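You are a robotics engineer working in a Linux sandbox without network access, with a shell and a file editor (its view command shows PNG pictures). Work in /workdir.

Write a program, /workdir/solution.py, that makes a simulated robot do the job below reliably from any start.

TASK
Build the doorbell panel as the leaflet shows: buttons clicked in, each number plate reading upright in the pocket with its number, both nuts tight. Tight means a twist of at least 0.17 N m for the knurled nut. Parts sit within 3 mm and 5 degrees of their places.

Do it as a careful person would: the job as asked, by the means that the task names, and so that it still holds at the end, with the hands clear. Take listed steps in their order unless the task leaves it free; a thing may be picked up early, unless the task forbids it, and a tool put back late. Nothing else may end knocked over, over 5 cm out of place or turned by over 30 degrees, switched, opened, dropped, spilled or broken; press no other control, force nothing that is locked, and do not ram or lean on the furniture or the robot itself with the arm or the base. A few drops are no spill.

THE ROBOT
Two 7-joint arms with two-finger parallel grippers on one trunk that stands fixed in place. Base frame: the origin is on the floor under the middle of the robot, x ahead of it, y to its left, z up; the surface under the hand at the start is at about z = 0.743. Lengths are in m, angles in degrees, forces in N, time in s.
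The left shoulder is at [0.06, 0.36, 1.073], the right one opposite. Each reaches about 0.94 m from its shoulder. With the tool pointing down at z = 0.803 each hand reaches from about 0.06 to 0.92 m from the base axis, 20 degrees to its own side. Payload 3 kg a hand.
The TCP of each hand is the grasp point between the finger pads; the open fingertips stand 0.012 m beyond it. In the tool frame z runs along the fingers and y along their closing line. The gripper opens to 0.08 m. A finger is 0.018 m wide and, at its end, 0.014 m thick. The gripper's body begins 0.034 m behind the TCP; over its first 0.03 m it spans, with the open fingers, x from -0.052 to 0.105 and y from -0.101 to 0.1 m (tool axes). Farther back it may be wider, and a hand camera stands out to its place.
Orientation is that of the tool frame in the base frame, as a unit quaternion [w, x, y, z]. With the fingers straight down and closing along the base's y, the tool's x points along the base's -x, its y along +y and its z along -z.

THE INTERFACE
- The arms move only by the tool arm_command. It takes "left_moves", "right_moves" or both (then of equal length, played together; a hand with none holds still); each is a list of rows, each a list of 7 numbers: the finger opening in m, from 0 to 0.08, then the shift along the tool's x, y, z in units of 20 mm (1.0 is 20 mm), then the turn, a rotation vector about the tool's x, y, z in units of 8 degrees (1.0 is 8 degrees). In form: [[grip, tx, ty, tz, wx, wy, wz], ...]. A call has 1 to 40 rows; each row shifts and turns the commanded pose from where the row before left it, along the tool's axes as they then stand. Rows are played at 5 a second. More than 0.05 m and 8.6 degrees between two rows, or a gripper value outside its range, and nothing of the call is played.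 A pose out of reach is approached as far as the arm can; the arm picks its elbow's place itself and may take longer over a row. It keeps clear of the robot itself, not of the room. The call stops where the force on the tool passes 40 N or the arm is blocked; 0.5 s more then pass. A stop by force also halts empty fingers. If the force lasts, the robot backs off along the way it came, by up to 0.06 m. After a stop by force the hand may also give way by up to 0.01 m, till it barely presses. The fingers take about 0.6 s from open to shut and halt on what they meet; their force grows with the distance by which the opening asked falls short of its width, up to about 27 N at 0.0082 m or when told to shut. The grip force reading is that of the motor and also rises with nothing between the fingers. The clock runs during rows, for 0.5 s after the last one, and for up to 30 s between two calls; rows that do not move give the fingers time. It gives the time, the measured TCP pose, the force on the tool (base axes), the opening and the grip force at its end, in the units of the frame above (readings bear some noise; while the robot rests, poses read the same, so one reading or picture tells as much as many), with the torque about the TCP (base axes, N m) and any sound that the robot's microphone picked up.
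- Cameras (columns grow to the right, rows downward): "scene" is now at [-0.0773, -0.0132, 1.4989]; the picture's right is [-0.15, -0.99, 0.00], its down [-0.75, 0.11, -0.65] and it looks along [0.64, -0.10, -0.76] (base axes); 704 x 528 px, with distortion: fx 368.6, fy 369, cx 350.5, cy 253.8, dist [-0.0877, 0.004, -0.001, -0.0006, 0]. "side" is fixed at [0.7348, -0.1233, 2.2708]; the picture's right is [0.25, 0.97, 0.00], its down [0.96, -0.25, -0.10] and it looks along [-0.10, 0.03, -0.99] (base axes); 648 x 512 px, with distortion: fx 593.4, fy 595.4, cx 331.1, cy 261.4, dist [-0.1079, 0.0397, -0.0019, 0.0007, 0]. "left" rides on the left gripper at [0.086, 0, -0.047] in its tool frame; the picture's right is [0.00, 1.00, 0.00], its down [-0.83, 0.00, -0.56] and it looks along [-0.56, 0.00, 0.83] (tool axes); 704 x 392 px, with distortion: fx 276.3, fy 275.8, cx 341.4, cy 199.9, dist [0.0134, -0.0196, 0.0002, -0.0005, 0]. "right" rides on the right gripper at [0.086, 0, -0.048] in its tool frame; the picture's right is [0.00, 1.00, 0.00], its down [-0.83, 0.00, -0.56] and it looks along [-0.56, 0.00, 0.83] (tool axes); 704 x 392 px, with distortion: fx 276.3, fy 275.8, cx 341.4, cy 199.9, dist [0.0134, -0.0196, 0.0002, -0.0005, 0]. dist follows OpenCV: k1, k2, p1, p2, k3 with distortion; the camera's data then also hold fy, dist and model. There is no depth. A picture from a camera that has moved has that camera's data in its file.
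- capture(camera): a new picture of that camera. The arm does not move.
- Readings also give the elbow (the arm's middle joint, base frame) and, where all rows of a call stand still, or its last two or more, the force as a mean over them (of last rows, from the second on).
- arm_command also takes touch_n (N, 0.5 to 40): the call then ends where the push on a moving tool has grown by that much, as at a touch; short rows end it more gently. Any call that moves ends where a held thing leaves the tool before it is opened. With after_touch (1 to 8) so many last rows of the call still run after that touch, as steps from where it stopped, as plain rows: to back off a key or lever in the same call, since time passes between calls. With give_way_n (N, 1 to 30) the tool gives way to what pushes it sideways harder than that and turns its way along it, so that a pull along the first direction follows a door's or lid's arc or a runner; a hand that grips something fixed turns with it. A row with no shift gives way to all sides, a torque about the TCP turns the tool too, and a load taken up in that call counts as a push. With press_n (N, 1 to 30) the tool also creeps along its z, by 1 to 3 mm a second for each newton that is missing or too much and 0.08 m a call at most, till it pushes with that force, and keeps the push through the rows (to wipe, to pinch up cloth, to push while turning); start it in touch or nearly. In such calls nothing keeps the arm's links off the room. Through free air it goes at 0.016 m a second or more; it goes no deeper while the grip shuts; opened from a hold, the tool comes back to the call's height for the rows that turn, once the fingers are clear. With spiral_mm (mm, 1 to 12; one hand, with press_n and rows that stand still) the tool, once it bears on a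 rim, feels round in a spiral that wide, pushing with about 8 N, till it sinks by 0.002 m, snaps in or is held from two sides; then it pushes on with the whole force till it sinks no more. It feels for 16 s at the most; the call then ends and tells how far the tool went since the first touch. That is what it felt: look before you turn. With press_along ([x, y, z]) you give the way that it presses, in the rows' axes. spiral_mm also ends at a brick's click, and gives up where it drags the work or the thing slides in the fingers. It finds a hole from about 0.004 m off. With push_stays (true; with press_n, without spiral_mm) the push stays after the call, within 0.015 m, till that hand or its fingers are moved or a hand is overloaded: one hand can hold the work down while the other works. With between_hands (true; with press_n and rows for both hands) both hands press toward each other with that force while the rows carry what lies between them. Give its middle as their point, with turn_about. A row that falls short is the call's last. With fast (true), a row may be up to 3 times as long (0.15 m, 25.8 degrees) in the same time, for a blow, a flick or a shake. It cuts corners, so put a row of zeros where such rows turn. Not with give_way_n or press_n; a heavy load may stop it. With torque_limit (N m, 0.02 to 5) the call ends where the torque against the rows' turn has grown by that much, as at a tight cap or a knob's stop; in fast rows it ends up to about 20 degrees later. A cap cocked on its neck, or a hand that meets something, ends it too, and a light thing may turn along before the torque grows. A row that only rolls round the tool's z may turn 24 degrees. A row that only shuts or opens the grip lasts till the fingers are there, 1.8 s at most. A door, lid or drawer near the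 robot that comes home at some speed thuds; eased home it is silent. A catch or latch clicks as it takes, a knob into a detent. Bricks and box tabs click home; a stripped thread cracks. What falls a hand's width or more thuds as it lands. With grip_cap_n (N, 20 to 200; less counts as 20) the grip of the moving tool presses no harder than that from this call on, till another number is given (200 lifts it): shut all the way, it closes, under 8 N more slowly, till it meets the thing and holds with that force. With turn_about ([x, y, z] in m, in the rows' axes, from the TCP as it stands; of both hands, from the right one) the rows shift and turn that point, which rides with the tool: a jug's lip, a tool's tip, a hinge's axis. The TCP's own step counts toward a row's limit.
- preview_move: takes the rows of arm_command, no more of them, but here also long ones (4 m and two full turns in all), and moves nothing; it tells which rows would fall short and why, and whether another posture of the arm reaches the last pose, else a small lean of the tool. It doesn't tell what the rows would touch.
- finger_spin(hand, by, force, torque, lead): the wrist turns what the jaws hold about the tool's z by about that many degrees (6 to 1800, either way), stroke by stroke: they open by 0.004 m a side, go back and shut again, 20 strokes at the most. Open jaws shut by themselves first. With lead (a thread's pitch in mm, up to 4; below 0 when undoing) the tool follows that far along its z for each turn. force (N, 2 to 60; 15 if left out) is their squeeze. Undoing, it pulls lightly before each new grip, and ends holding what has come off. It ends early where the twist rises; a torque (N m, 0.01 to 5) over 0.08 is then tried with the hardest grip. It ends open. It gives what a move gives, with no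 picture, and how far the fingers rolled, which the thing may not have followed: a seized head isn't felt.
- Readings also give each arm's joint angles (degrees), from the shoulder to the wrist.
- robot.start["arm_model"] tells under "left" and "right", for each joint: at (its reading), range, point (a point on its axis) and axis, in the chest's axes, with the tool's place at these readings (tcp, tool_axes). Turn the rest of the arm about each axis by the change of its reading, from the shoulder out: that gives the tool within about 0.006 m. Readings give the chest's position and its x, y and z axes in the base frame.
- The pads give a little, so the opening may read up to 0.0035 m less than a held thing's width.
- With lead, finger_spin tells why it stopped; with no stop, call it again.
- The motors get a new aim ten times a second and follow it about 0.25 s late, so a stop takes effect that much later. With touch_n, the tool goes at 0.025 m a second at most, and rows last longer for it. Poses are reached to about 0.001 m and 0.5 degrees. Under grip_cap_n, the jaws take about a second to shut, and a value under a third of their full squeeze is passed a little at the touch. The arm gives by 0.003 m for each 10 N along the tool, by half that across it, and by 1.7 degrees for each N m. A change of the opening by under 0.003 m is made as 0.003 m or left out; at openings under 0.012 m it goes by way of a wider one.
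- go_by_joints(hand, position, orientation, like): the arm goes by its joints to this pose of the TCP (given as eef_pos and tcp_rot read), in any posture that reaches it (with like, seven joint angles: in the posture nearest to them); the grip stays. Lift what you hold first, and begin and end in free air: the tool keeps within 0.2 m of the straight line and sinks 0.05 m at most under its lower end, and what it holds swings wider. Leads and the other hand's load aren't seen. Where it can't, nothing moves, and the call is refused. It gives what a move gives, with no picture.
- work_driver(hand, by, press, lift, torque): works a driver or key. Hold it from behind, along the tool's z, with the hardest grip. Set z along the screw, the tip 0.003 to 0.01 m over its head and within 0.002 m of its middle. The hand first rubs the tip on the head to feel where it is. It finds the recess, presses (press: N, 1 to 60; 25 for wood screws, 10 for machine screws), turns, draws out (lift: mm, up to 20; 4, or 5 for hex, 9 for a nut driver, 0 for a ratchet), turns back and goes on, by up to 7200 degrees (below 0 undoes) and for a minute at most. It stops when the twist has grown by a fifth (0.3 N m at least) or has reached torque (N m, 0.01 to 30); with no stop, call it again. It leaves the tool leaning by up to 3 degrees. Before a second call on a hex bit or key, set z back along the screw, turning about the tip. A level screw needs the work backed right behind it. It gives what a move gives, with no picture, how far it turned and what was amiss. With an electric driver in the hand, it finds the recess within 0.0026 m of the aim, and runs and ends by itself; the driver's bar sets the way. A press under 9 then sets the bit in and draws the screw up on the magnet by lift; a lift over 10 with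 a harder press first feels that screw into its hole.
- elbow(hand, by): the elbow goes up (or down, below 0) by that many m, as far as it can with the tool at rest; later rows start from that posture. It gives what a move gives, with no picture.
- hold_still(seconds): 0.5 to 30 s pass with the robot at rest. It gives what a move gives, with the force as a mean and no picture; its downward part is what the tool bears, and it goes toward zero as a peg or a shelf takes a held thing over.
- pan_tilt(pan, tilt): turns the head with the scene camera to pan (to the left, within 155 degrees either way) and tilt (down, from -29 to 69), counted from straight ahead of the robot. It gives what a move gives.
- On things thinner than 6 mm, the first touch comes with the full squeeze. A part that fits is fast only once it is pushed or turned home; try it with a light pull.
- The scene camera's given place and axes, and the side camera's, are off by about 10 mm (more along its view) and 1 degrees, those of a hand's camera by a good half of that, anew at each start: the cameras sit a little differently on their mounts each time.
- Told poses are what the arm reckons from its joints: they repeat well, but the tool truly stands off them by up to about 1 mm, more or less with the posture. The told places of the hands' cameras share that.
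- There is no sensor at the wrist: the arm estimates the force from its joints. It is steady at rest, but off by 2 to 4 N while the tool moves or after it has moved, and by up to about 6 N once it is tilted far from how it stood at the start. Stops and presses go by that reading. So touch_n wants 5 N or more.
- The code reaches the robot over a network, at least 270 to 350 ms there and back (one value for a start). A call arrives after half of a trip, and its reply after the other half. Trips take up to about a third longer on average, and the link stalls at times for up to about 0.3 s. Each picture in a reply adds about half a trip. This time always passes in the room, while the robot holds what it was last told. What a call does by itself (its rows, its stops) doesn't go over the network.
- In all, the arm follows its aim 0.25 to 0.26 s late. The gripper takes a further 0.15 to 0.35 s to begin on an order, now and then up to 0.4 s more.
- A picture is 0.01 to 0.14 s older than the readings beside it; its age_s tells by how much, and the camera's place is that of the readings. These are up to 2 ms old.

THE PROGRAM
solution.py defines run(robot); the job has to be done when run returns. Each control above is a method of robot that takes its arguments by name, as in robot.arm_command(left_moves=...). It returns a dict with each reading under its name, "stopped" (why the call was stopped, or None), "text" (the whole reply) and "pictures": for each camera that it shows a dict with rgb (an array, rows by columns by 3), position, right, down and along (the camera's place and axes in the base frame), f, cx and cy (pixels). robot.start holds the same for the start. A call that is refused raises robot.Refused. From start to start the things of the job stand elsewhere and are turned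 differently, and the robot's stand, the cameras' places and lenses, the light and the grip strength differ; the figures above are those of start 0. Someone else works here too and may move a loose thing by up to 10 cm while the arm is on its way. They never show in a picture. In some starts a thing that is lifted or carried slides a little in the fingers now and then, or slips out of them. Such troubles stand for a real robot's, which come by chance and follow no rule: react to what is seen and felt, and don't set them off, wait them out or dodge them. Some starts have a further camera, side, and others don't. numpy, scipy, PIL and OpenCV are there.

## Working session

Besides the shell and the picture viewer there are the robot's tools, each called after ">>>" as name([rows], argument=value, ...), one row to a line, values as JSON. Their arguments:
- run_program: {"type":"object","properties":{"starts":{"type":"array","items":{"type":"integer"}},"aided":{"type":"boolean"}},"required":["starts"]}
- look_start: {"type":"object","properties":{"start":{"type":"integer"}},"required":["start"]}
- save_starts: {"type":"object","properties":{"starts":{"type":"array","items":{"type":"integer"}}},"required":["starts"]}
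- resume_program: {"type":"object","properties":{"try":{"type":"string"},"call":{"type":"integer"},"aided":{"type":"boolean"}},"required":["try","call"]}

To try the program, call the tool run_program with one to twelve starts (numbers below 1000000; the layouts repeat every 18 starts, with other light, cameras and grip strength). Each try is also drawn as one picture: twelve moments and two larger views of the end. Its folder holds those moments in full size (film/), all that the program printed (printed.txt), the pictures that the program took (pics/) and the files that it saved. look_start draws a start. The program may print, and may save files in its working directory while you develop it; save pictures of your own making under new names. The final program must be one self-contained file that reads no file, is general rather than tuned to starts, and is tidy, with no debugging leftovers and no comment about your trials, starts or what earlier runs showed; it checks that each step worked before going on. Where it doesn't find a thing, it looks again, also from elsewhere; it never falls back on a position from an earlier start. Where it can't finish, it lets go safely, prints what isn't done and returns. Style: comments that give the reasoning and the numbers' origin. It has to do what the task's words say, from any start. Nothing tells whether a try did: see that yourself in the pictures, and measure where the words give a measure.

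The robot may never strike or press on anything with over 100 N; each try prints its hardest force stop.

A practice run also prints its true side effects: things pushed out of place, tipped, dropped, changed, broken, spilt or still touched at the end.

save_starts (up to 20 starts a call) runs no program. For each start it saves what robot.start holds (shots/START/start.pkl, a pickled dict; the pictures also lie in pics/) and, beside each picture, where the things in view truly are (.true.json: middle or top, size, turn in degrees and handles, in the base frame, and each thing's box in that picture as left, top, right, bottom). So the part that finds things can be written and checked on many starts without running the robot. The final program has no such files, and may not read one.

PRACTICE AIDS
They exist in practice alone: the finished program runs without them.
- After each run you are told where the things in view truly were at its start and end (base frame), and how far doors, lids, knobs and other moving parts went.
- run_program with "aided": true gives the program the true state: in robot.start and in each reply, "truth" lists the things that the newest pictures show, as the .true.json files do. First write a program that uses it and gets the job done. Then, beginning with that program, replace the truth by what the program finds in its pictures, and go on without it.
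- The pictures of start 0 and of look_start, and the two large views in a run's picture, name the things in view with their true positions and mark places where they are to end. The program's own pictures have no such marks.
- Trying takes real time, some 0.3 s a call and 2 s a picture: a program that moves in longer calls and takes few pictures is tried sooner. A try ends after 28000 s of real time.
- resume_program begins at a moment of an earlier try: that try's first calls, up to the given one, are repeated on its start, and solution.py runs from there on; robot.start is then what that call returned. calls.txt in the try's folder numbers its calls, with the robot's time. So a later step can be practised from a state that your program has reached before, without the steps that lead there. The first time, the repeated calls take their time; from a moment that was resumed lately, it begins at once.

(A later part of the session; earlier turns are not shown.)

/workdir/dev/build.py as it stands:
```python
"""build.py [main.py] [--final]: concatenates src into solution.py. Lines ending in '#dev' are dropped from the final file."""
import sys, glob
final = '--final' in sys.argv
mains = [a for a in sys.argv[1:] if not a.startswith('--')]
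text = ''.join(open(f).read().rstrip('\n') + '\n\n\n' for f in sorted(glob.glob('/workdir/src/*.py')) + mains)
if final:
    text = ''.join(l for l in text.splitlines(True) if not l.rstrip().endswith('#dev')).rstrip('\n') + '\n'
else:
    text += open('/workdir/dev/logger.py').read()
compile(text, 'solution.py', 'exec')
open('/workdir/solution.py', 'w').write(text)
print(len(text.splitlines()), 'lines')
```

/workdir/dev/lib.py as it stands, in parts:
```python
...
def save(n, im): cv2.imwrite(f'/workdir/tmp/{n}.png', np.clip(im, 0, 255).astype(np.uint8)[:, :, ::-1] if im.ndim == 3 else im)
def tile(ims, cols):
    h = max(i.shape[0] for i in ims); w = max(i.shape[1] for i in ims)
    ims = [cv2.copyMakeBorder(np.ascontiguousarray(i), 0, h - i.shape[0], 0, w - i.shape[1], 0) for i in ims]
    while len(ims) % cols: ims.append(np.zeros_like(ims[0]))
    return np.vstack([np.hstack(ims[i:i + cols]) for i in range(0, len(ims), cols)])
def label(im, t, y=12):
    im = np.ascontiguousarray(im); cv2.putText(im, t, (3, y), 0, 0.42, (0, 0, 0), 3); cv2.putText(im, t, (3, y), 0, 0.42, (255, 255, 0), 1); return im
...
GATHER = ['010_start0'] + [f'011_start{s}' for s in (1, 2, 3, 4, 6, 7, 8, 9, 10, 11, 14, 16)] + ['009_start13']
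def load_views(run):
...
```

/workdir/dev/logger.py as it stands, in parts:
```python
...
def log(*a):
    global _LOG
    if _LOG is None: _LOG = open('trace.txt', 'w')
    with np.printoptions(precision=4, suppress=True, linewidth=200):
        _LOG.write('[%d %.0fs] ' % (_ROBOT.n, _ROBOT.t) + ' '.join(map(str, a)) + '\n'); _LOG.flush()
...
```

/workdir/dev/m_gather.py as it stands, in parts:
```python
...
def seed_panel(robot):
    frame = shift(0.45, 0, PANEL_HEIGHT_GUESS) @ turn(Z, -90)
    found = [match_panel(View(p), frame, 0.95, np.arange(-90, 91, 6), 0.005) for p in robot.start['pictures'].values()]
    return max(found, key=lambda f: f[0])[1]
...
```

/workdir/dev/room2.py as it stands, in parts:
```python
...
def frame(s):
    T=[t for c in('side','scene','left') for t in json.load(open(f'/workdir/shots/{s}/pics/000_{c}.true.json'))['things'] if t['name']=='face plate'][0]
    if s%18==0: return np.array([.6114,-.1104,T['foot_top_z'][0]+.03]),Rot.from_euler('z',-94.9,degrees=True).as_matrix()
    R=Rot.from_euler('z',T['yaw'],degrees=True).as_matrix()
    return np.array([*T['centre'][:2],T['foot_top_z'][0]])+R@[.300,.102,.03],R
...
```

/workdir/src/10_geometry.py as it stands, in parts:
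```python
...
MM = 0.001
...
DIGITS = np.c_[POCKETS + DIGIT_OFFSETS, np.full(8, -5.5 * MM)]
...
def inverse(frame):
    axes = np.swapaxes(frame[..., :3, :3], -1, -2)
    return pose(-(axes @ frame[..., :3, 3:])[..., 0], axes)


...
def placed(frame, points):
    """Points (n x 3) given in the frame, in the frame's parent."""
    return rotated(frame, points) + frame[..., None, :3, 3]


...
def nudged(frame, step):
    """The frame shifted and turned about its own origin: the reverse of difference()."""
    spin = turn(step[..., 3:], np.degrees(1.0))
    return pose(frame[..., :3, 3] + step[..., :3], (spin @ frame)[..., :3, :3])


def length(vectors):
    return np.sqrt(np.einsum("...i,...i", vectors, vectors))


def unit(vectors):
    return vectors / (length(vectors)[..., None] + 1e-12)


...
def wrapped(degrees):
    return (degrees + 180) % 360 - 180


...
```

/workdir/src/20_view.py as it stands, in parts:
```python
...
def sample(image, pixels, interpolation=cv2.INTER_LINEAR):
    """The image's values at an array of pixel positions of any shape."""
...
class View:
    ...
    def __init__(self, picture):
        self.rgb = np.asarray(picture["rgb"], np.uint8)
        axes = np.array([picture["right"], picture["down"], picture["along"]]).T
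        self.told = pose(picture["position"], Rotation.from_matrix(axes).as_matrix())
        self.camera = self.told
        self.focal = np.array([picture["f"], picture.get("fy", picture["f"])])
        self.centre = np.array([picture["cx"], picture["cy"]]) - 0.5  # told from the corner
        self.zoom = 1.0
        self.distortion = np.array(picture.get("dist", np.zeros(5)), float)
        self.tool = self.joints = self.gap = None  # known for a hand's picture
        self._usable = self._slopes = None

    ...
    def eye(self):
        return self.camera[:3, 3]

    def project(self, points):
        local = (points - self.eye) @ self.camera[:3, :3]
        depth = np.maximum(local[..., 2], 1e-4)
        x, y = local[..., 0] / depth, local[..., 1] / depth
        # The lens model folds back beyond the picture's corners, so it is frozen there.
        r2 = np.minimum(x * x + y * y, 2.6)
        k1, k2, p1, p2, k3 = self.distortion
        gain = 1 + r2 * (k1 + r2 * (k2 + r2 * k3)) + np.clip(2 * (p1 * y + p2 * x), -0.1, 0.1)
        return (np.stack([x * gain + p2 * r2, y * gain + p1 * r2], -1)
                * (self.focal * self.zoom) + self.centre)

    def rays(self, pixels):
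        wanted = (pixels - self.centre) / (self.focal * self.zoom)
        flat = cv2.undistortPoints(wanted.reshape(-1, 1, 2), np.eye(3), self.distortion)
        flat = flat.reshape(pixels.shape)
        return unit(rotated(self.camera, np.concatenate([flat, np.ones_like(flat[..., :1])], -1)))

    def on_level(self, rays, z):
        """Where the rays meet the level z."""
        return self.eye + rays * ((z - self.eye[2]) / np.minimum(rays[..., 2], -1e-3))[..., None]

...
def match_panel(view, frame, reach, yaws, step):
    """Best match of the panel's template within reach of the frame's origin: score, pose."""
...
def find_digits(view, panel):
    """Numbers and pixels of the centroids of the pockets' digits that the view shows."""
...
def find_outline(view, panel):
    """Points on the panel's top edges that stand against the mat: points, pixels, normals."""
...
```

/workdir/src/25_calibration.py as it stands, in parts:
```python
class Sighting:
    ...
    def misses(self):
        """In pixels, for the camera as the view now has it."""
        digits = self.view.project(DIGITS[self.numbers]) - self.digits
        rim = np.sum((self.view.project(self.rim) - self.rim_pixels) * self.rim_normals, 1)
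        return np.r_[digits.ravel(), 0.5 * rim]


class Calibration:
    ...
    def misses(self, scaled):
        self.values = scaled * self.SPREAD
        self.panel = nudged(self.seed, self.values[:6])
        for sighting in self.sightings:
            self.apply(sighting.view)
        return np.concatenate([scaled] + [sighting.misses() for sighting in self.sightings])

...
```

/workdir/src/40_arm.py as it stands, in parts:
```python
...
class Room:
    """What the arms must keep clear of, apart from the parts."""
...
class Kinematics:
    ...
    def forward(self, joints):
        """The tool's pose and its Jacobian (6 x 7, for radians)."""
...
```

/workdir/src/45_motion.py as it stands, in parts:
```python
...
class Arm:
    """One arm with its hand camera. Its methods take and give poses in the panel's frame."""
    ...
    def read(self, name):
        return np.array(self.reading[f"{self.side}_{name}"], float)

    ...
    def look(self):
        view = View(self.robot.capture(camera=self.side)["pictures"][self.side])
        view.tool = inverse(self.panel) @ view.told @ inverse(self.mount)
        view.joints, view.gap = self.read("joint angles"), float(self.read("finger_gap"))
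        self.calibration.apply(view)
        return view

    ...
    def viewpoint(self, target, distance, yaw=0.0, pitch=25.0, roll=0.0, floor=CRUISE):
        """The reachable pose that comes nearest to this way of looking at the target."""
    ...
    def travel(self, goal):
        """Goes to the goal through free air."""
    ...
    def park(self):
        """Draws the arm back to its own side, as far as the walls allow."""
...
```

```bash
cd /workdir && cat > dev/t_cal1.py <<'E'
exec(open('/workdir/dev/lib.py').read())
data=pickle.load(open('/workdir/tmp/cal.pkl','rb'))
allres=[];Q=[]
for (run,side),(K,c) in data.items():
    S=[s for s in c.sightings[1:] if np.sqrt(np.mean(s.misses()**2))<.6]
    J=[K.forward(s.view.joints)[1] for s in S]
    def f(x,sq,ret=False):
        v=x[:13]*c.SPREAD*np.r_[np.ones(8),2,1,1,1,.1]; P=nudged(c.seed,v[:6]); r=[]
        for s,j in zip(S,J):
            T=nudged(s.view.told_tool,j@(x[13:]*np.radians(sq)))@inverse(s.view.told_tool)@s.view.told
            s.view.camera=inverse(P)@T@nudged(np.eye(4),v[6:12]); s.view.zoom=1+v[12]; r.append(s.misses())
        return np.concatenate(r) if ret else np.concatenate([x*.15]+r)
    out=[]
    for sq in(0,.1):
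        x=least_squares(f,np.r_[c.values/c.SPREAD,np.zeros(7)],args=(sq,),loss='soft_l1',f_scale=.3).x
        r=f(x,sq,True); out.append((np.median(abs(r))*1.48,x))
    # per view floor
    fl=[]
    for s in S:
        C=s.view.camera
        def g(x): s.view.camera=nudged(C,x); return s.misses()
        fl.append(least_squares(g,np.zeros(6),x_scale=1e-3).fun)
        if len(s.numbers)==8:
            allres.append(s.view.on_level(s.view.rays(s.digits),DIGITS[0,2])-DIGITS)
    M=(inverse(S[0].view.told_tool)@S[0].view.told)[:3,:3]
    print(run[4:],side[0],'%.3f %.3f %.3f'%(out[0][0],out[1][0],1.48*np.median(abs(np.concatenate(fl)))),(out[1][1][13:]*.1).round(2),'mount change',(M@((out[1][1]-out[0][1])[6:9]*[5,5,10])).round(2),'tilt',(out[0][1][3:5]*.1).round(2),(out[1][1][3:5]*.1).round(2))
print(np.median(allres,0)[:,:2].T*1000)
E
python3 dev/t_cal1.py
```

```text
start0 r 0.154 0.132 0.084 [ 0.01  0.09  0.06 -0.08 -0.02 -0.05 -0.  ] mount change [-0.1   0.01  0.25] tilt [-0.02 -0.04] [ 0.04 -0.03]
start0 l 0.165 0.148 0.089 [ 0.01  0.11 -0.01 -0.01  0.03  0.15 -0.  ] mount change [ 0.24 -0.21 -0.86] tilt [ 0.02 -0.03] [0.17 0.12]
start1 r 0.190 0.152 0.100 [ 0.   -0.04 -0.05  0.11  0.03 -0.12 -0.01] mount change [ 0.09 -0.18  0.37] tilt [0.03 0.11] [0.04 0.07]
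start1 l 0.215 0.161 0.086 [ 0.03  0.4  -0.01 -0.16 -0.01 -0.08  0.01] mount change [ 0.21  0.07 -0.55] tilt [-0.03  0.01] [0.04 0.17]
start2 r 0.147 0.153 0.087 [-0.01  0.05  0.04 -0.03  0.02 -0.02 -0.01] mount change [ 0.01  0.02 -0.06] tilt [-0.   -0.01] [0.03 0.02]
start2 l 0.173 0.164 0.109 [-0.01 -0.08 -0.02  0.04 -0.02 -0.07  0.01] mount change [-0.2   0.13  0.58] tilt [0.02 0.04] [-0.01 -0.03]
start3 r 0.209 0.175 0.100 [-0.    0.14 -0.07 -0.08  0.08 -0.01 -0.02] mount change [-0.05  0.07 -0.06] tilt [ 0.06 -0.05] [-0.    0.01]
start3 l 0.177 0.162 0.092 [ 0.02  0.08  0.03 -0.03  0.05 -0.12  0.01] mount change [-0.1  -0.12  0.61] tilt [0.07 0.02] [0.   0.05]
start4 r 0.194 0.158 0.099 [-0.06  0.1  -0.1   0.03 -0.05 -0.06 -0.01] mount change [-0.08 -0.17  0.01] tilt [ 0.08 -0.08] [-0.02 -0.05]
start4 l 0.179 0.160 0.095 [ 0.02  0.06 -0.02 -0.03 -0.02 -0.05 -0.  ] mount change [-0.01  0.1   0.02] tilt [0.02 0.01] [0.02 0.01]
start6 r 0.148 0.141 0.084 [ 0.05  0.04 -0.02  0.01  0.02 -0.07 -0.  ] mount change [-0.   -0.08  0.06] tilt [0.05 0.02] [0.04 0.02]
start6 l 0.165 0.138 0.084 [-0.02  0.23 -0.01 -0.15  0.01  0.01 -0.  ] mount change [-0.02 -0.03 -0.25] tilt [0.02 0.03] [0.1  0.12]
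start7 r 0.198 0.176 0.106 [ 0.04  0.09 -0.04  0.01 -0.05 -0.04  0.  ] mount change [ 0.03 -0.14 -0.24] tilt [0.   0.02] [-0.04  0.07]
start7 l 0.174 0.126 0.079 [-0.02  0.31  0.06 -0.17  0.05 -0.12 -0.01] mount change [-0.07 -0.1   0.09] tilt [0.03 0.05] [0.08 0.15]
start8 r 0.223 0.175 0.117 [-0.    0.14  0.06  0.05  0.01 -0.05 -0.01] mount change [ 0.31  0.13 -0.52] tilt [ 0.01 -0.11] [-0.    0.02]
start8 l 0.169 0.160 0.087 [-0.01  0.14 -0.03 -0.02  0.02 -0.01  0.  ] mount change [ 0.03  0.   -0.25] tilt [-0.11 -0.06] [-0.05  0.05]
start9 r 0.147 0.136 0.092 [ 0.01  0.12 -0.02 -0.01  0.02 -0.03 -0.01] mount change [ 0.02  0.07 -0.15] tilt [0.1  0.07] [0.03 0.15]
start9 l 0.170 0.133 0.092 [ 0.02  0.05 -0.04 -0.11  0.02 -0.03  0.01] mount change [-0.15 -0.08  0.43] tilt [-0.04  0.1 ] [-0.01  0.03]
start10 r 0.180 0.140 0.115 [ 0.03  0.21  0.02  0.01  0.06 -0.08  0.01] mount change [ 0.15  0.09 -0.32] tilt [0.08 0.04] [0.03 0.22]
start10 l 0.188 0.170 0.133 [ 0.02  0.08  0.02 -0.02  0.08  0.01  0.01] mount change [ 0.15 -0.09 -0.17] tilt [-0.06 -0.05] [-0.03  0.04]
start11 r 0.178 0.166 0.107 [ 0.01  0.09 -0.01  0.    0.02 -0.06  0.01] mount change [ 0.02 -0.1   0.02] tilt [-0.01  0.03] [-0.02  0.1 ]
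start11 l 0.208 0.190 0.087 [-0.06 -0.03  0.03  0.08 -0.05 -0.05 -0.01] mount change [0.03 0.06 0.18] tilt [-0.01 -0.01] [-0.03 -0.01]
start14 r 0.149 0.142 0.109 [-0.03  0.24 -0.03 -0.03 -0.   -0.01 -0.01] mount change [ 0.19  0.05 -0.68] tilt [-0.05 -0.13] [-0.2   0.02]
start14 l 0.184 0.146 0.110 [-0.   -0.19  0.02  0.09  0.04 -0.1  -0.  ] mount change [-0.27  0.01  1.  ] tilt [-0.    0.03] [-0.05 -0.11]
start16 r 0.171 0.167 0.104 [ 0.    0.04  0.02 -0.03  0.05 -0.04  0.01] mount change [-0.07  0.03  0.15] tilt [-0.04 -0.06] [-0.03 -0.03]
start16 l 0.199 0.149 0.093 [-0.    0.23 -0.08 -0.06 -0.12 -0.08  0.02] mount change [-0.13  0.34 -0.27] tilt [-0.01 -0.  ] [0.04 0.08]
start13 r 0.196 0.148 0.094 [ 0.02  0.11 -0.03  0.02  0.05  0.    0.  ] mount change [ 0.15  0.09 -0.66] tilt [-0.04 -0.02] [0.05 0.1 ]
[[ 0.034  0.018  0.002  0.021 -0.027 -0.029  0.004 -0.042]
 [-0.023 -0.068 -0.01   0.022  0.001 -0.002  0.04  -0.001]]
```

```bash
cd /workdir && cat > src/25_calibration.py <<'E'
class Sighting:
    """The marks of the panel that one hand picture shows."""

    def __init__(self, view, panel):
        self.view = view
        self.numbers, self.digits = find_digits(view, panel)
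        self.rim, self.rim_pixels, self.rim_normals = find_outline(view, panel)

    def misses(self):
        """In pixels, for the camera as the view now has it."""
        digits = self.view.project(DIGITS[self.numbers]) - self.digits
        rim = np.sum((self.view.project(self.rim) - self.rim_pixels) * self.rim_normals, 1)
        return np.r_[digits.ravel(), 0.5 * rim]


class Calibration:
    """Where the panel stands as one arm reckons, and how its camera sits on the mount."""

    # What each value may be off by: the panel's place and turn (it lies level), and the
    # camera's place and turn (after the robot's description).
    SPREAD = np.r_[[0.05] * 3, np.radians([0.05, 0.05, 10]), [5 * MM, 5 * MM, 10 * MM], np.radians([0.7] * 3)]
    PIXEL_NOISE = 0.4

    def __init__(self, panel):
        self.seed = self.panel = panel
        self.values = np.zeros(len(self.SPREAD))
        self.sightings = []

    def apply(self, view):
        view.camera = inverse(self.panel) @ view.told @ nudged(np.eye(4), self.values[6:])
        view.tool = inverse(self.panel) @ view.told_tool

    def misses(self, scaled):
        self.values = scaled * self.SPREAD
        self.panel = nudged(self.seed, self.values[:6])
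        for sighting in self.sightings:
            self.apply(sighting.view)
        return np.concatenate([scaled] + [each.misses() / self.PIXEL_NOISE for each in self.sightings])

    def solve(self):
        self.misses(least_squares(self.misses, self.values / self.SPREAD, loss="soft_l1").x)

    def add(self, view):
        """Takes in one more picture; tells whether it shows the panel."""
        reach, yaws = (0.2, [0]) if self.sightings else (0.25, np.arange(-9, 9.1, 1.5))
        panel = match_panel(view, np.eye(4), reach, yaws, 2 * MM)[1]
        earlier = self.sightings
        # The second pass finds the marks anew, from where the first one expects them.
        for guess in (panel, np.eye(4)):
            sighting = Sighting(view, guess)
            self.sightings = earlier + [sighting]
            self.solve()
        if len(sighting.numbers) >= 4 and np.median(np.abs(sighting.misses())) < 1:
            return True
        self.sightings = earlier
        self.solve()
        return False


E
python3 - <<'E'
s=open('src/20_view.py').read()
s=s.replace("        self.zoom = 1.0\n","").replace("(self.focal * self.zoom)","self.focal").replace("self.tool = self.joints = self.gap = None","self.told_tool = self.tool = self.gap = None")
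open('src/20_view.py','w').write(s)
s=open('src/45_motion.py').read()
s=s.replace('''        view.tool = inverse(self.panel) @ view.told @ inverse(self.mount)
        view.joints, view.gap = self.read("joint angles"), float(self.read("finger_gap"))
''','''        view.told_tool, view.gap = view.told @ inverse(self.mount), float(self.read("finger_gap"))
''')
open('src/45_motion.py','w').write(s)
E
cat > dev/prep.py <<'E'
"""Calibrates the gathered runs and stores their views with the truth in the panel frame."""
exec(open('/workdir/dev/lib.py').read()); exec(open('/workdir/dev/m_gather.py').read())
class R: pass
for run in GATHER:
    st,views=load_views(run); R.start=st; panel=seed_panel(R); cal={}
    for side in('right','left'):
        vs=[v for v in views if v.side==side]
        if not vs: continue
        c=cal[side]=Calibration(panel)
        for v in vs[:10]: c.apply(v); c.add(v); v.calib=True
        for v in vs: c.apply(v); v.calib=v in vs[:10]
        panel=c.panel
    truth=[]
    for t in st['truth']:
        P=cal['right'].panel; p=placed(inverse(P),np.array([t['centre']]))[0]
        if p[0]<0 and 'left' in cal: P=cal['left'].panel; p=placed(inverse(P),np.array([t['centre']]))[0]
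        truth.append((t['name'],p,wrapped(t['yaw']-np.degrees(np.arctan2(P[1,0],P[0,0]))),t['tilt']))
    pickle.dump(dict(cal={s:(c.panel,c.values) for s,c in cal.items()},truth=truth,cams=[(v.camera,v.tool,v.calib) for v in views]),open(f'/workdir/runs/{run}/prep.pkl','wb'))
E
cat >> dev/lib.py <<'E'
def gathered(run):
    st, views = load_views(run); d = pickle.load(open(f'/workdir/runs/{run}/prep.pkl', 'rb'))
    for v, (c, t, k) in zip(views, d['cams']): v.camera, v.tool, v.calib = c, t, k
    return views, d['truth']
E
python3 dev/prep.py && python3 - <<'E'
exec(open('/workdir/dev/lib.py').read())
ims=[]
for run in GATHER[1:13]:
    vs,_=gathered(run); s=[v for v in vs if not v.calib]
    ims.append(label(s[4].rgb[::-1,::-1][:,40:-40],run))
save('a',tile(ims,3))
E
```

```text
(no output)
```

View /workdir/tmp/a.png

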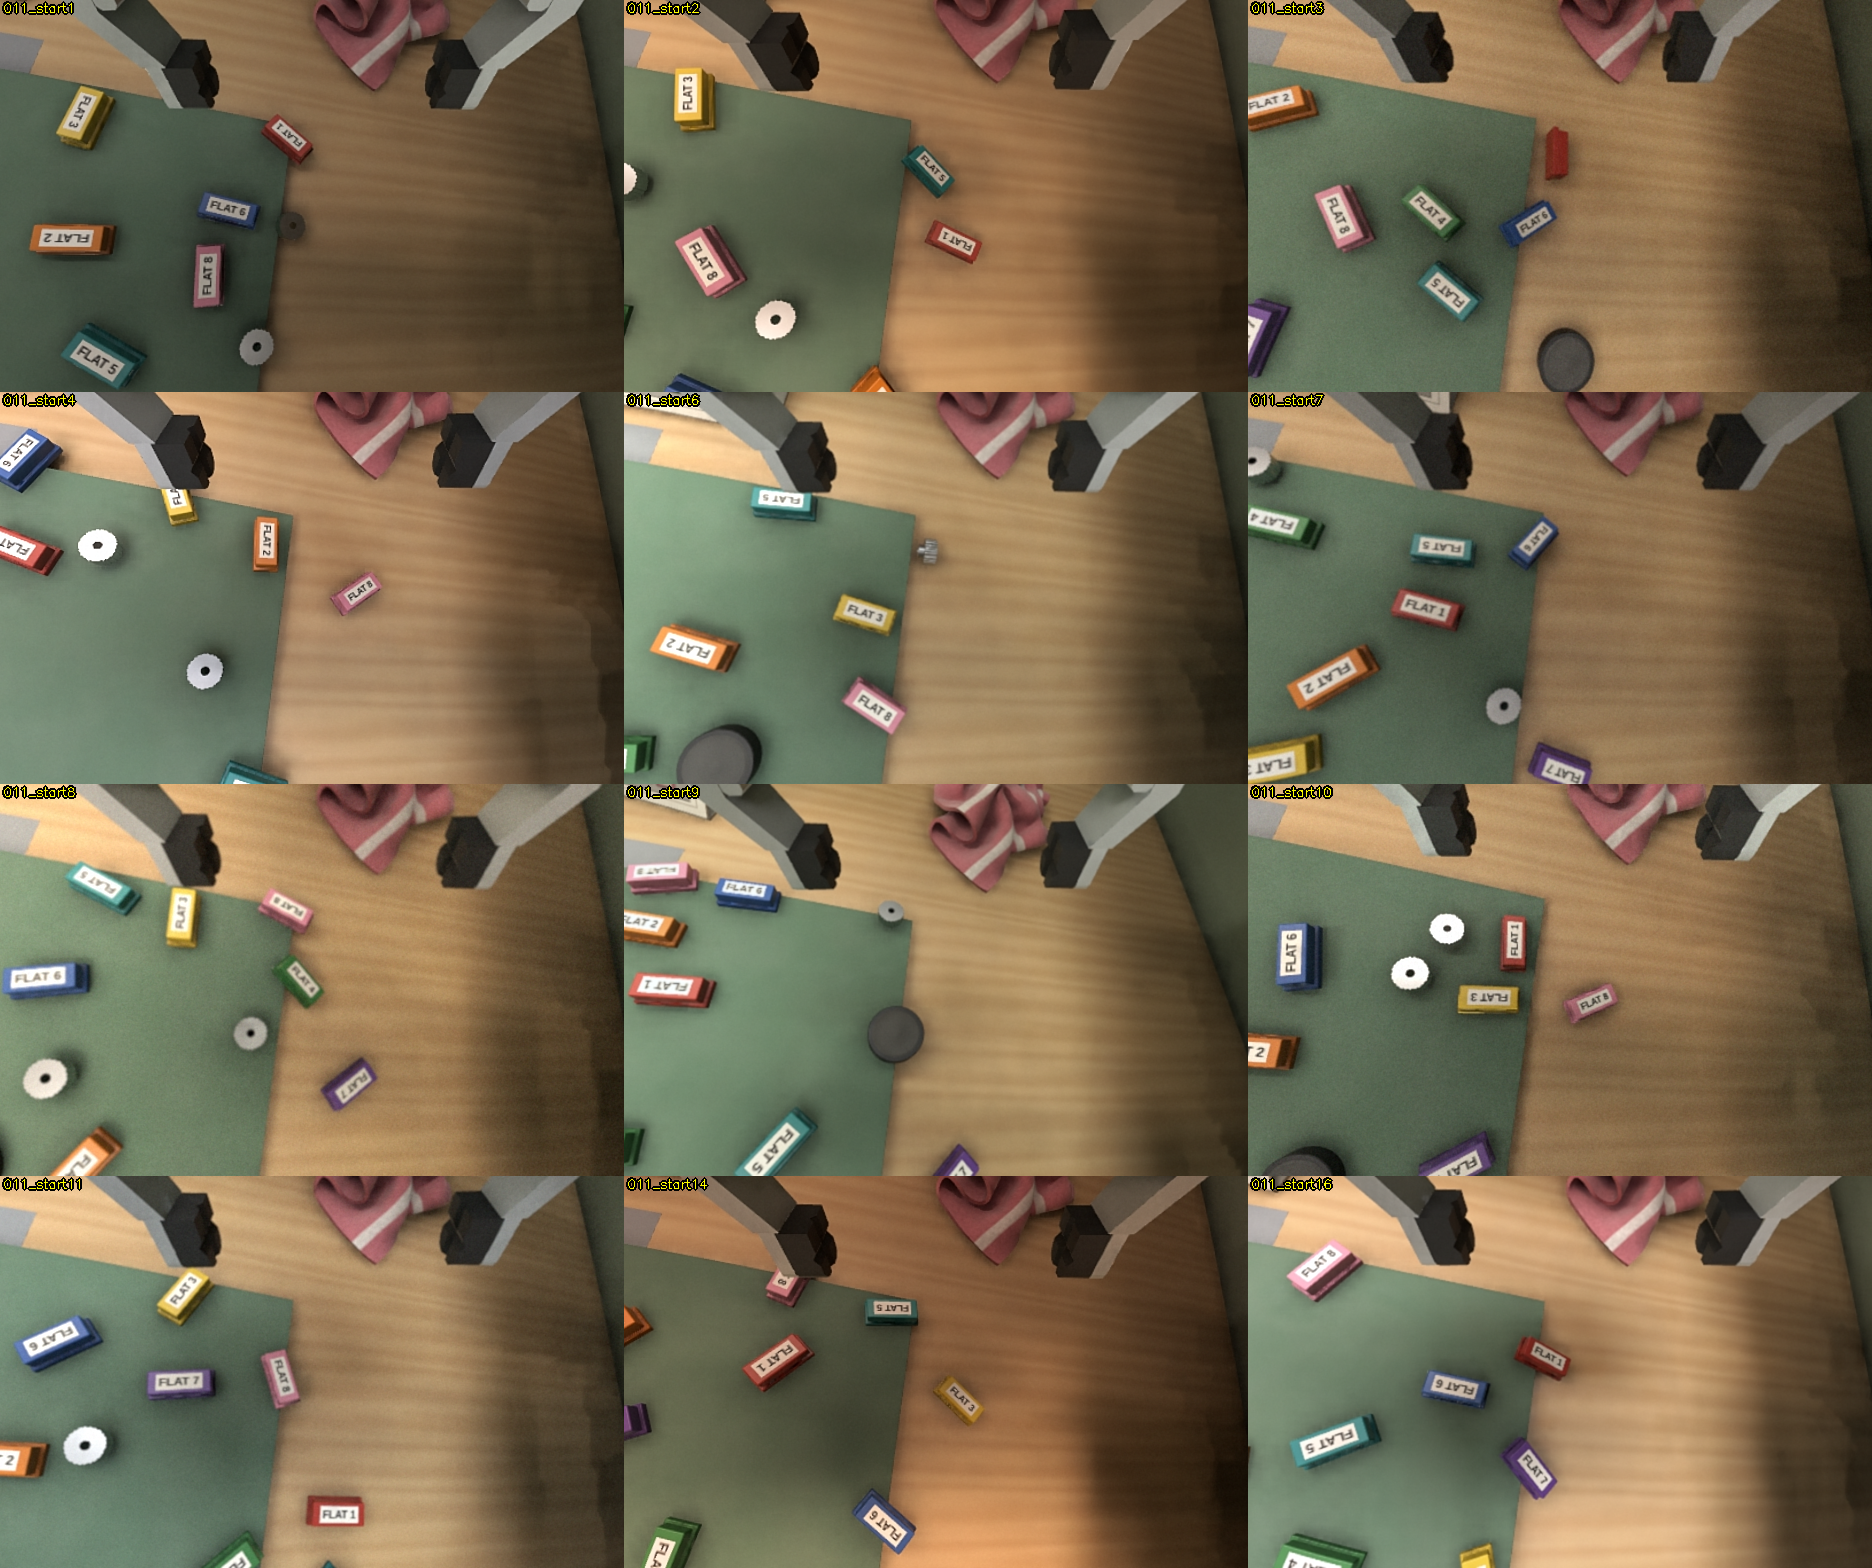

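```bash
cd /workdir && cat > dev/setup.py <<'E'
import pickle
def dev_setup(robot, run=None):
    runs = ['010_start0'] + [f'011_start{s}' for s in (1, 2, 3, 4, 6, 7, 8, 9, 10, 11, 14, 16)] + ['009_start13']
    for r in runs:
        st = pickle.load(open(f'/workdir/runs/{r}/log.pkl', 'rb'))[2]
        if r == run or (run is None and np.allclose(st['left_eef_pos'], robot.start['left_eef_pos'], atol=2e-3)): break
    d = pickle.load(open(f'/workdir/runs/{r}/prep.pkl', 'rb'))
    room = Room(); room.margin = 0.012; now = robot.start; robot.start = st; arms = []
    for s in ('left', 'right'):
        P, v = d['cal'].get(s, d['cal']['right']); a = Arm(robot, s, room, P); a.calibration.values = np.r_[np.zeros(6), v[6:]]
        a.reading = now; a.commanded = a.told; arms.append(a)
    arms[0].other, arms[1].other = arms[1], arms[0]
    return int(r.split('start')[1]), arms[0], arms[1], d['truth']
E
cat > dev/m_close.py <<'E'
def run(robot):
    s, left, right, truth = dev_setup(robot)
    ring = [(0.10, 0, 25), (0.10, 80, 0), (0.10, 40, -25), (0.10, -40, -25), (0.10, -80, 0)]
    if s == 6: jobs = [(right, (0.435, 0.095, -0.028), ring), (right, truth[0][1], ring), (right, truth[4][1], ring), (right, (0.126, 0, 0.01), [(.13, a, b) for _, a, b in ring])]
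    if s == 3: jobs = [(right, truth[1][1], ring), (left, truth[11][1], ring), (left, truth[15][1], ring), (left, truth[9][1], [(.15, a, b) for _, a, b in ring]), (left, truth[9][1] + [-.088, .038, 0], ring), (left, (-.12, -.038, 0.01), [(.13, a, b) for _, a, b in ring])]
    for arm, p, views in jobs:
        arm.other.park()
        for d, yaw, pitch in views:
            goal = arm.viewpoint(p, d, yaw, pitch, floor=p[2] + 0.02)
            try:
                arm.travel(goal); arm.look()
            except Exception as e: log(e)
E
python3 dev/build.py dev/setup.py dev/m_close.py
```

```text
853 lines
```

>>> run_program(starts=[3,6], aided=true)

```text
start 3: the program ran to its end; ended at 135 s after 62 calls; force stops 0; side effects: none; picture: runs/012_start3/film.png
truly, at the start (base frame, m): round speaker middle [0.556, -0.555, 0.748], turned 11.0 degrees; number plate middle [0.736, -0.55, 0.75], turned 179.0 degrees; number plate middle [0.757, -0.326, 0.757], turned -67.0 degrees; number plate middle [0.518, -0.344, 0.757], turned 70.0 degrees; number plate middle [0.677, -0.446, 0.757], turned -132.0 degrees; number plate middle [0.615, -0.463, 0.757], turned 49.0 degrees; number plate middle [0.669, -0.524, 0.755], turned -56.0 degrees; number plate middle [0.589, -0.339, 0.757], turned -18.0 degrees; number plate middle [0.672, -0.385, 0.757], turned -152.0 degrees; face plate middle [0.627, 0.209, 0.761], turned -97.0 degrees; bell button middle [0.803, 0.229, 0.759], turned 165.0 degrees; bell button middle [0.739, 0.211, 0.759], turned -133.0 degrees; bell button middle [0.783, 0.415, 0.75], turned -114.0 degrees; bell button middle [0.806, 0.191, 0.759], turned 42.0 degrees; bell button middle [0.841, 0.193, 0.759], turned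 -88.0 degrees; bell button middle [0.766, 0.355, 0.748], turned 174.0 degrees
truly, at the end (base frame, m): round speaker middle [0.556, -0.555, 0.748], turned 11.0 degrees; number plate middle [0.736, -0.55, 0.75], turned 179.0 degrees; number plate middle [0.757, -0.326, 0.757], turned -67.0 degrees; number plate middle [0.518, -0.344, 0.757], turned 70.0 degrees; number plate middle [0.677, -0.446, 0.757], turned -132.0 degrees; number plate middle [0.615, -0.463, 0.757], turned 49.0 degrees; number plate middle [0.669, -0.524, 0.755], turned -56.0 degrees; number plate middle [0.589, -0.339, 0.757], turned -18.0 degrees; number plate middle [0.672, -0.385, 0.757], turned -152.0 degrees; face plate middle [0.627, 0.209, 0.761], turned -97.0 degrees; bell button middle [0.803, 0.229, 0.759], turned 165.0 degrees; bell button middle [0.779, 0.267, 0.759], turned -117.0 degrees; bell button middle [0.783, 0.415, 0.75], turned -114.0 degrees; bell button middle [0.806, 0.191, 0.759], turned 42.0 degrees; bell button middle [0.841, 0.193, 0.759], turned -88.0 degrees; bell button middle [0.766, 0.355, 0.748], turned 174.0 degrees
real 172 cpu 2 sim 135 calls 62

start 6: the program ran to its end; ended at 82 s after 41 calls; force stops 0; side effects: none; picture: runs/012_start6/film.png
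truly, at the start (base frame, m): round speaker middle [0.62, -0.293, 0.749], turned 92.0 degrees; number plate middle [0.53, -0.201, 0.749], turned -90.0 degrees; number plate middle [0.69, -0.253, 0.749], turned 83.0 degrees; number plate middle [0.737, -0.362, 0.749], turned -96.0 degrees; number plate middle [0.613, -0.223, 0.749], turned -79.0 degrees; number plate middle [0.815, -0.276, 0.749], turned 101.0 degrees; number plate middle [0.575, -0.474, 0.74], turned -2.0 degrees; number plate middle [0.544, -0.291, 0.749], turned -160.0 degrees; number plate middle [0.669, -0.386, 0.749], turned -114.0 degrees; face plate middle [0.555, 0.311, 0.753], turned -85.0 degrees; bell button middle [0.702, 0.387, 0.751], turned -22.0 degrees; bell button middle [0.661, 0.336, 0.751], turned -99.0 degrees; bell button middle [0.793, 0.414, 0.74], turned 95.0 degrees; bell button middle [0.688, 0.264, 0.751], turned -10.0 degrees; bell button middle [0.718, 0.445, 0.751], turned -86.0 degrees; bell button middle [0.742, 0.351, 0.751], turned -85.0 degrees
truly, at the end (base frame, m): round speaker middle [0.62, -0.293, 0.749], turned 92.0 degrees; number plate middle [0.53, -0.201, 0.749], turned -90.0 degrees; number plate middle [0.69, -0.253, 0.749], turned 83.0 degrees; number plate middle [0.737, -0.362, 0.749], turned -96.0 degrees; number plate middle [0.613, -0.223, 0.749], turned -79.0 degrees; number plate middle [0.815, -0.276, 0.749], turned 101.0 degrees; number plate middle [0.575, -0.474, 0.74], turned -2.0 degrees; number plate middle [0.544, -0.291, 0.749], turned -160.0 degrees; number plate middle [0.669, -0.386, 0.749], turned -114.0 degrees; face plate middle [0.555, 0.311, 0.753], turned -85.0 degrees; bell button middle [0.702, 0.387, 0.751],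 turned -22.0 degrees; bell button middle [0.661, 0.336, 0.751], turned -99.0 degrees; bell button middle [0.793, 0.414, 0.74], turned 95.0 degrees; bell button middle [0.688, 0.264, 0.751], turned -10.0 degrees; bell button middle [0.718, 0.445, 0.751], turned -86.0 degrees; bell button middle [0.742, 0.351, 0.751], turned -85.0 degrees
real 105 cpu 1 sim 81 calls 41
```

```bash
cd /workdir && cat >> dev/lib.py <<'E'
def later_views(run, base):
    st, views = load_views(run); d = pickle.load(open(f'/workdir/runs/{base}/prep.pkl', 'rb'))
    for v in views:
        c = Calibration(d['cal'][v.side][0]); c.values = d['cal'][v.side][1]; c.apply(v)
    return views, d['truth']
def crop(v, p, half, size=300, draw=None):
    """A virtual camera turned toward p, showing +-half metres."""
    p = np.array(p, float); z = unit(p - v.eye); x = unit(np.cross(z, v.camera[:3, 1])); y = np.cross(z, x)
    g = np.linspace(-half, half, size); P = p + g[None, :, None] * x + g[:, None, None] * y
    im = np.ascontiguousarray(sample(v.rgb, v.project(P), cv2.INTER_CUBIC))
    for pts, col in (draw or []):
        r = pts - v.eye; r = r * (length(p - v.eye) / (r @ z))[:, None]
        for a, b in zip((r @ x / half + 1) * (size - 1) / 2, (r @ y / half + 1) * (size - 1) / 2): cv2.circle(im, (int(a * 8), int(b * 8)), 5, col, -1, cv2.LINE_AA, 3)
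    return im
E
python3 - <<'E'
exec(open('/workdir/dev/lib.py').read())
ims=[]
v,t=later_views('012_start6','011_start6'); print(len(v))
for k,(p,h) in enumerate([((0.435,0.095,-0.028),.025),(t[0][1],.035),(t[4][1],.035),((.126,0,.01),.025)]): ims+=[crop(x,p,h,260) for x in v[5*k:5*k+5]]
v,t=later_views('012_start3','011_start3'); print(len(v))
for k,(p,h) in enumerate([(t[1][1],.035),(t[11][1],.02),(t[15][1],.02)]): ims+=[crop(x,p,h,260) for x in v[5*k:5*k+5]]
save('a',tile(ims,7))
save('b',tile([x.rgb[::-1,::-1] for x in v[15:20]+v[22:23]],2))
E
```

```text
20
30
```

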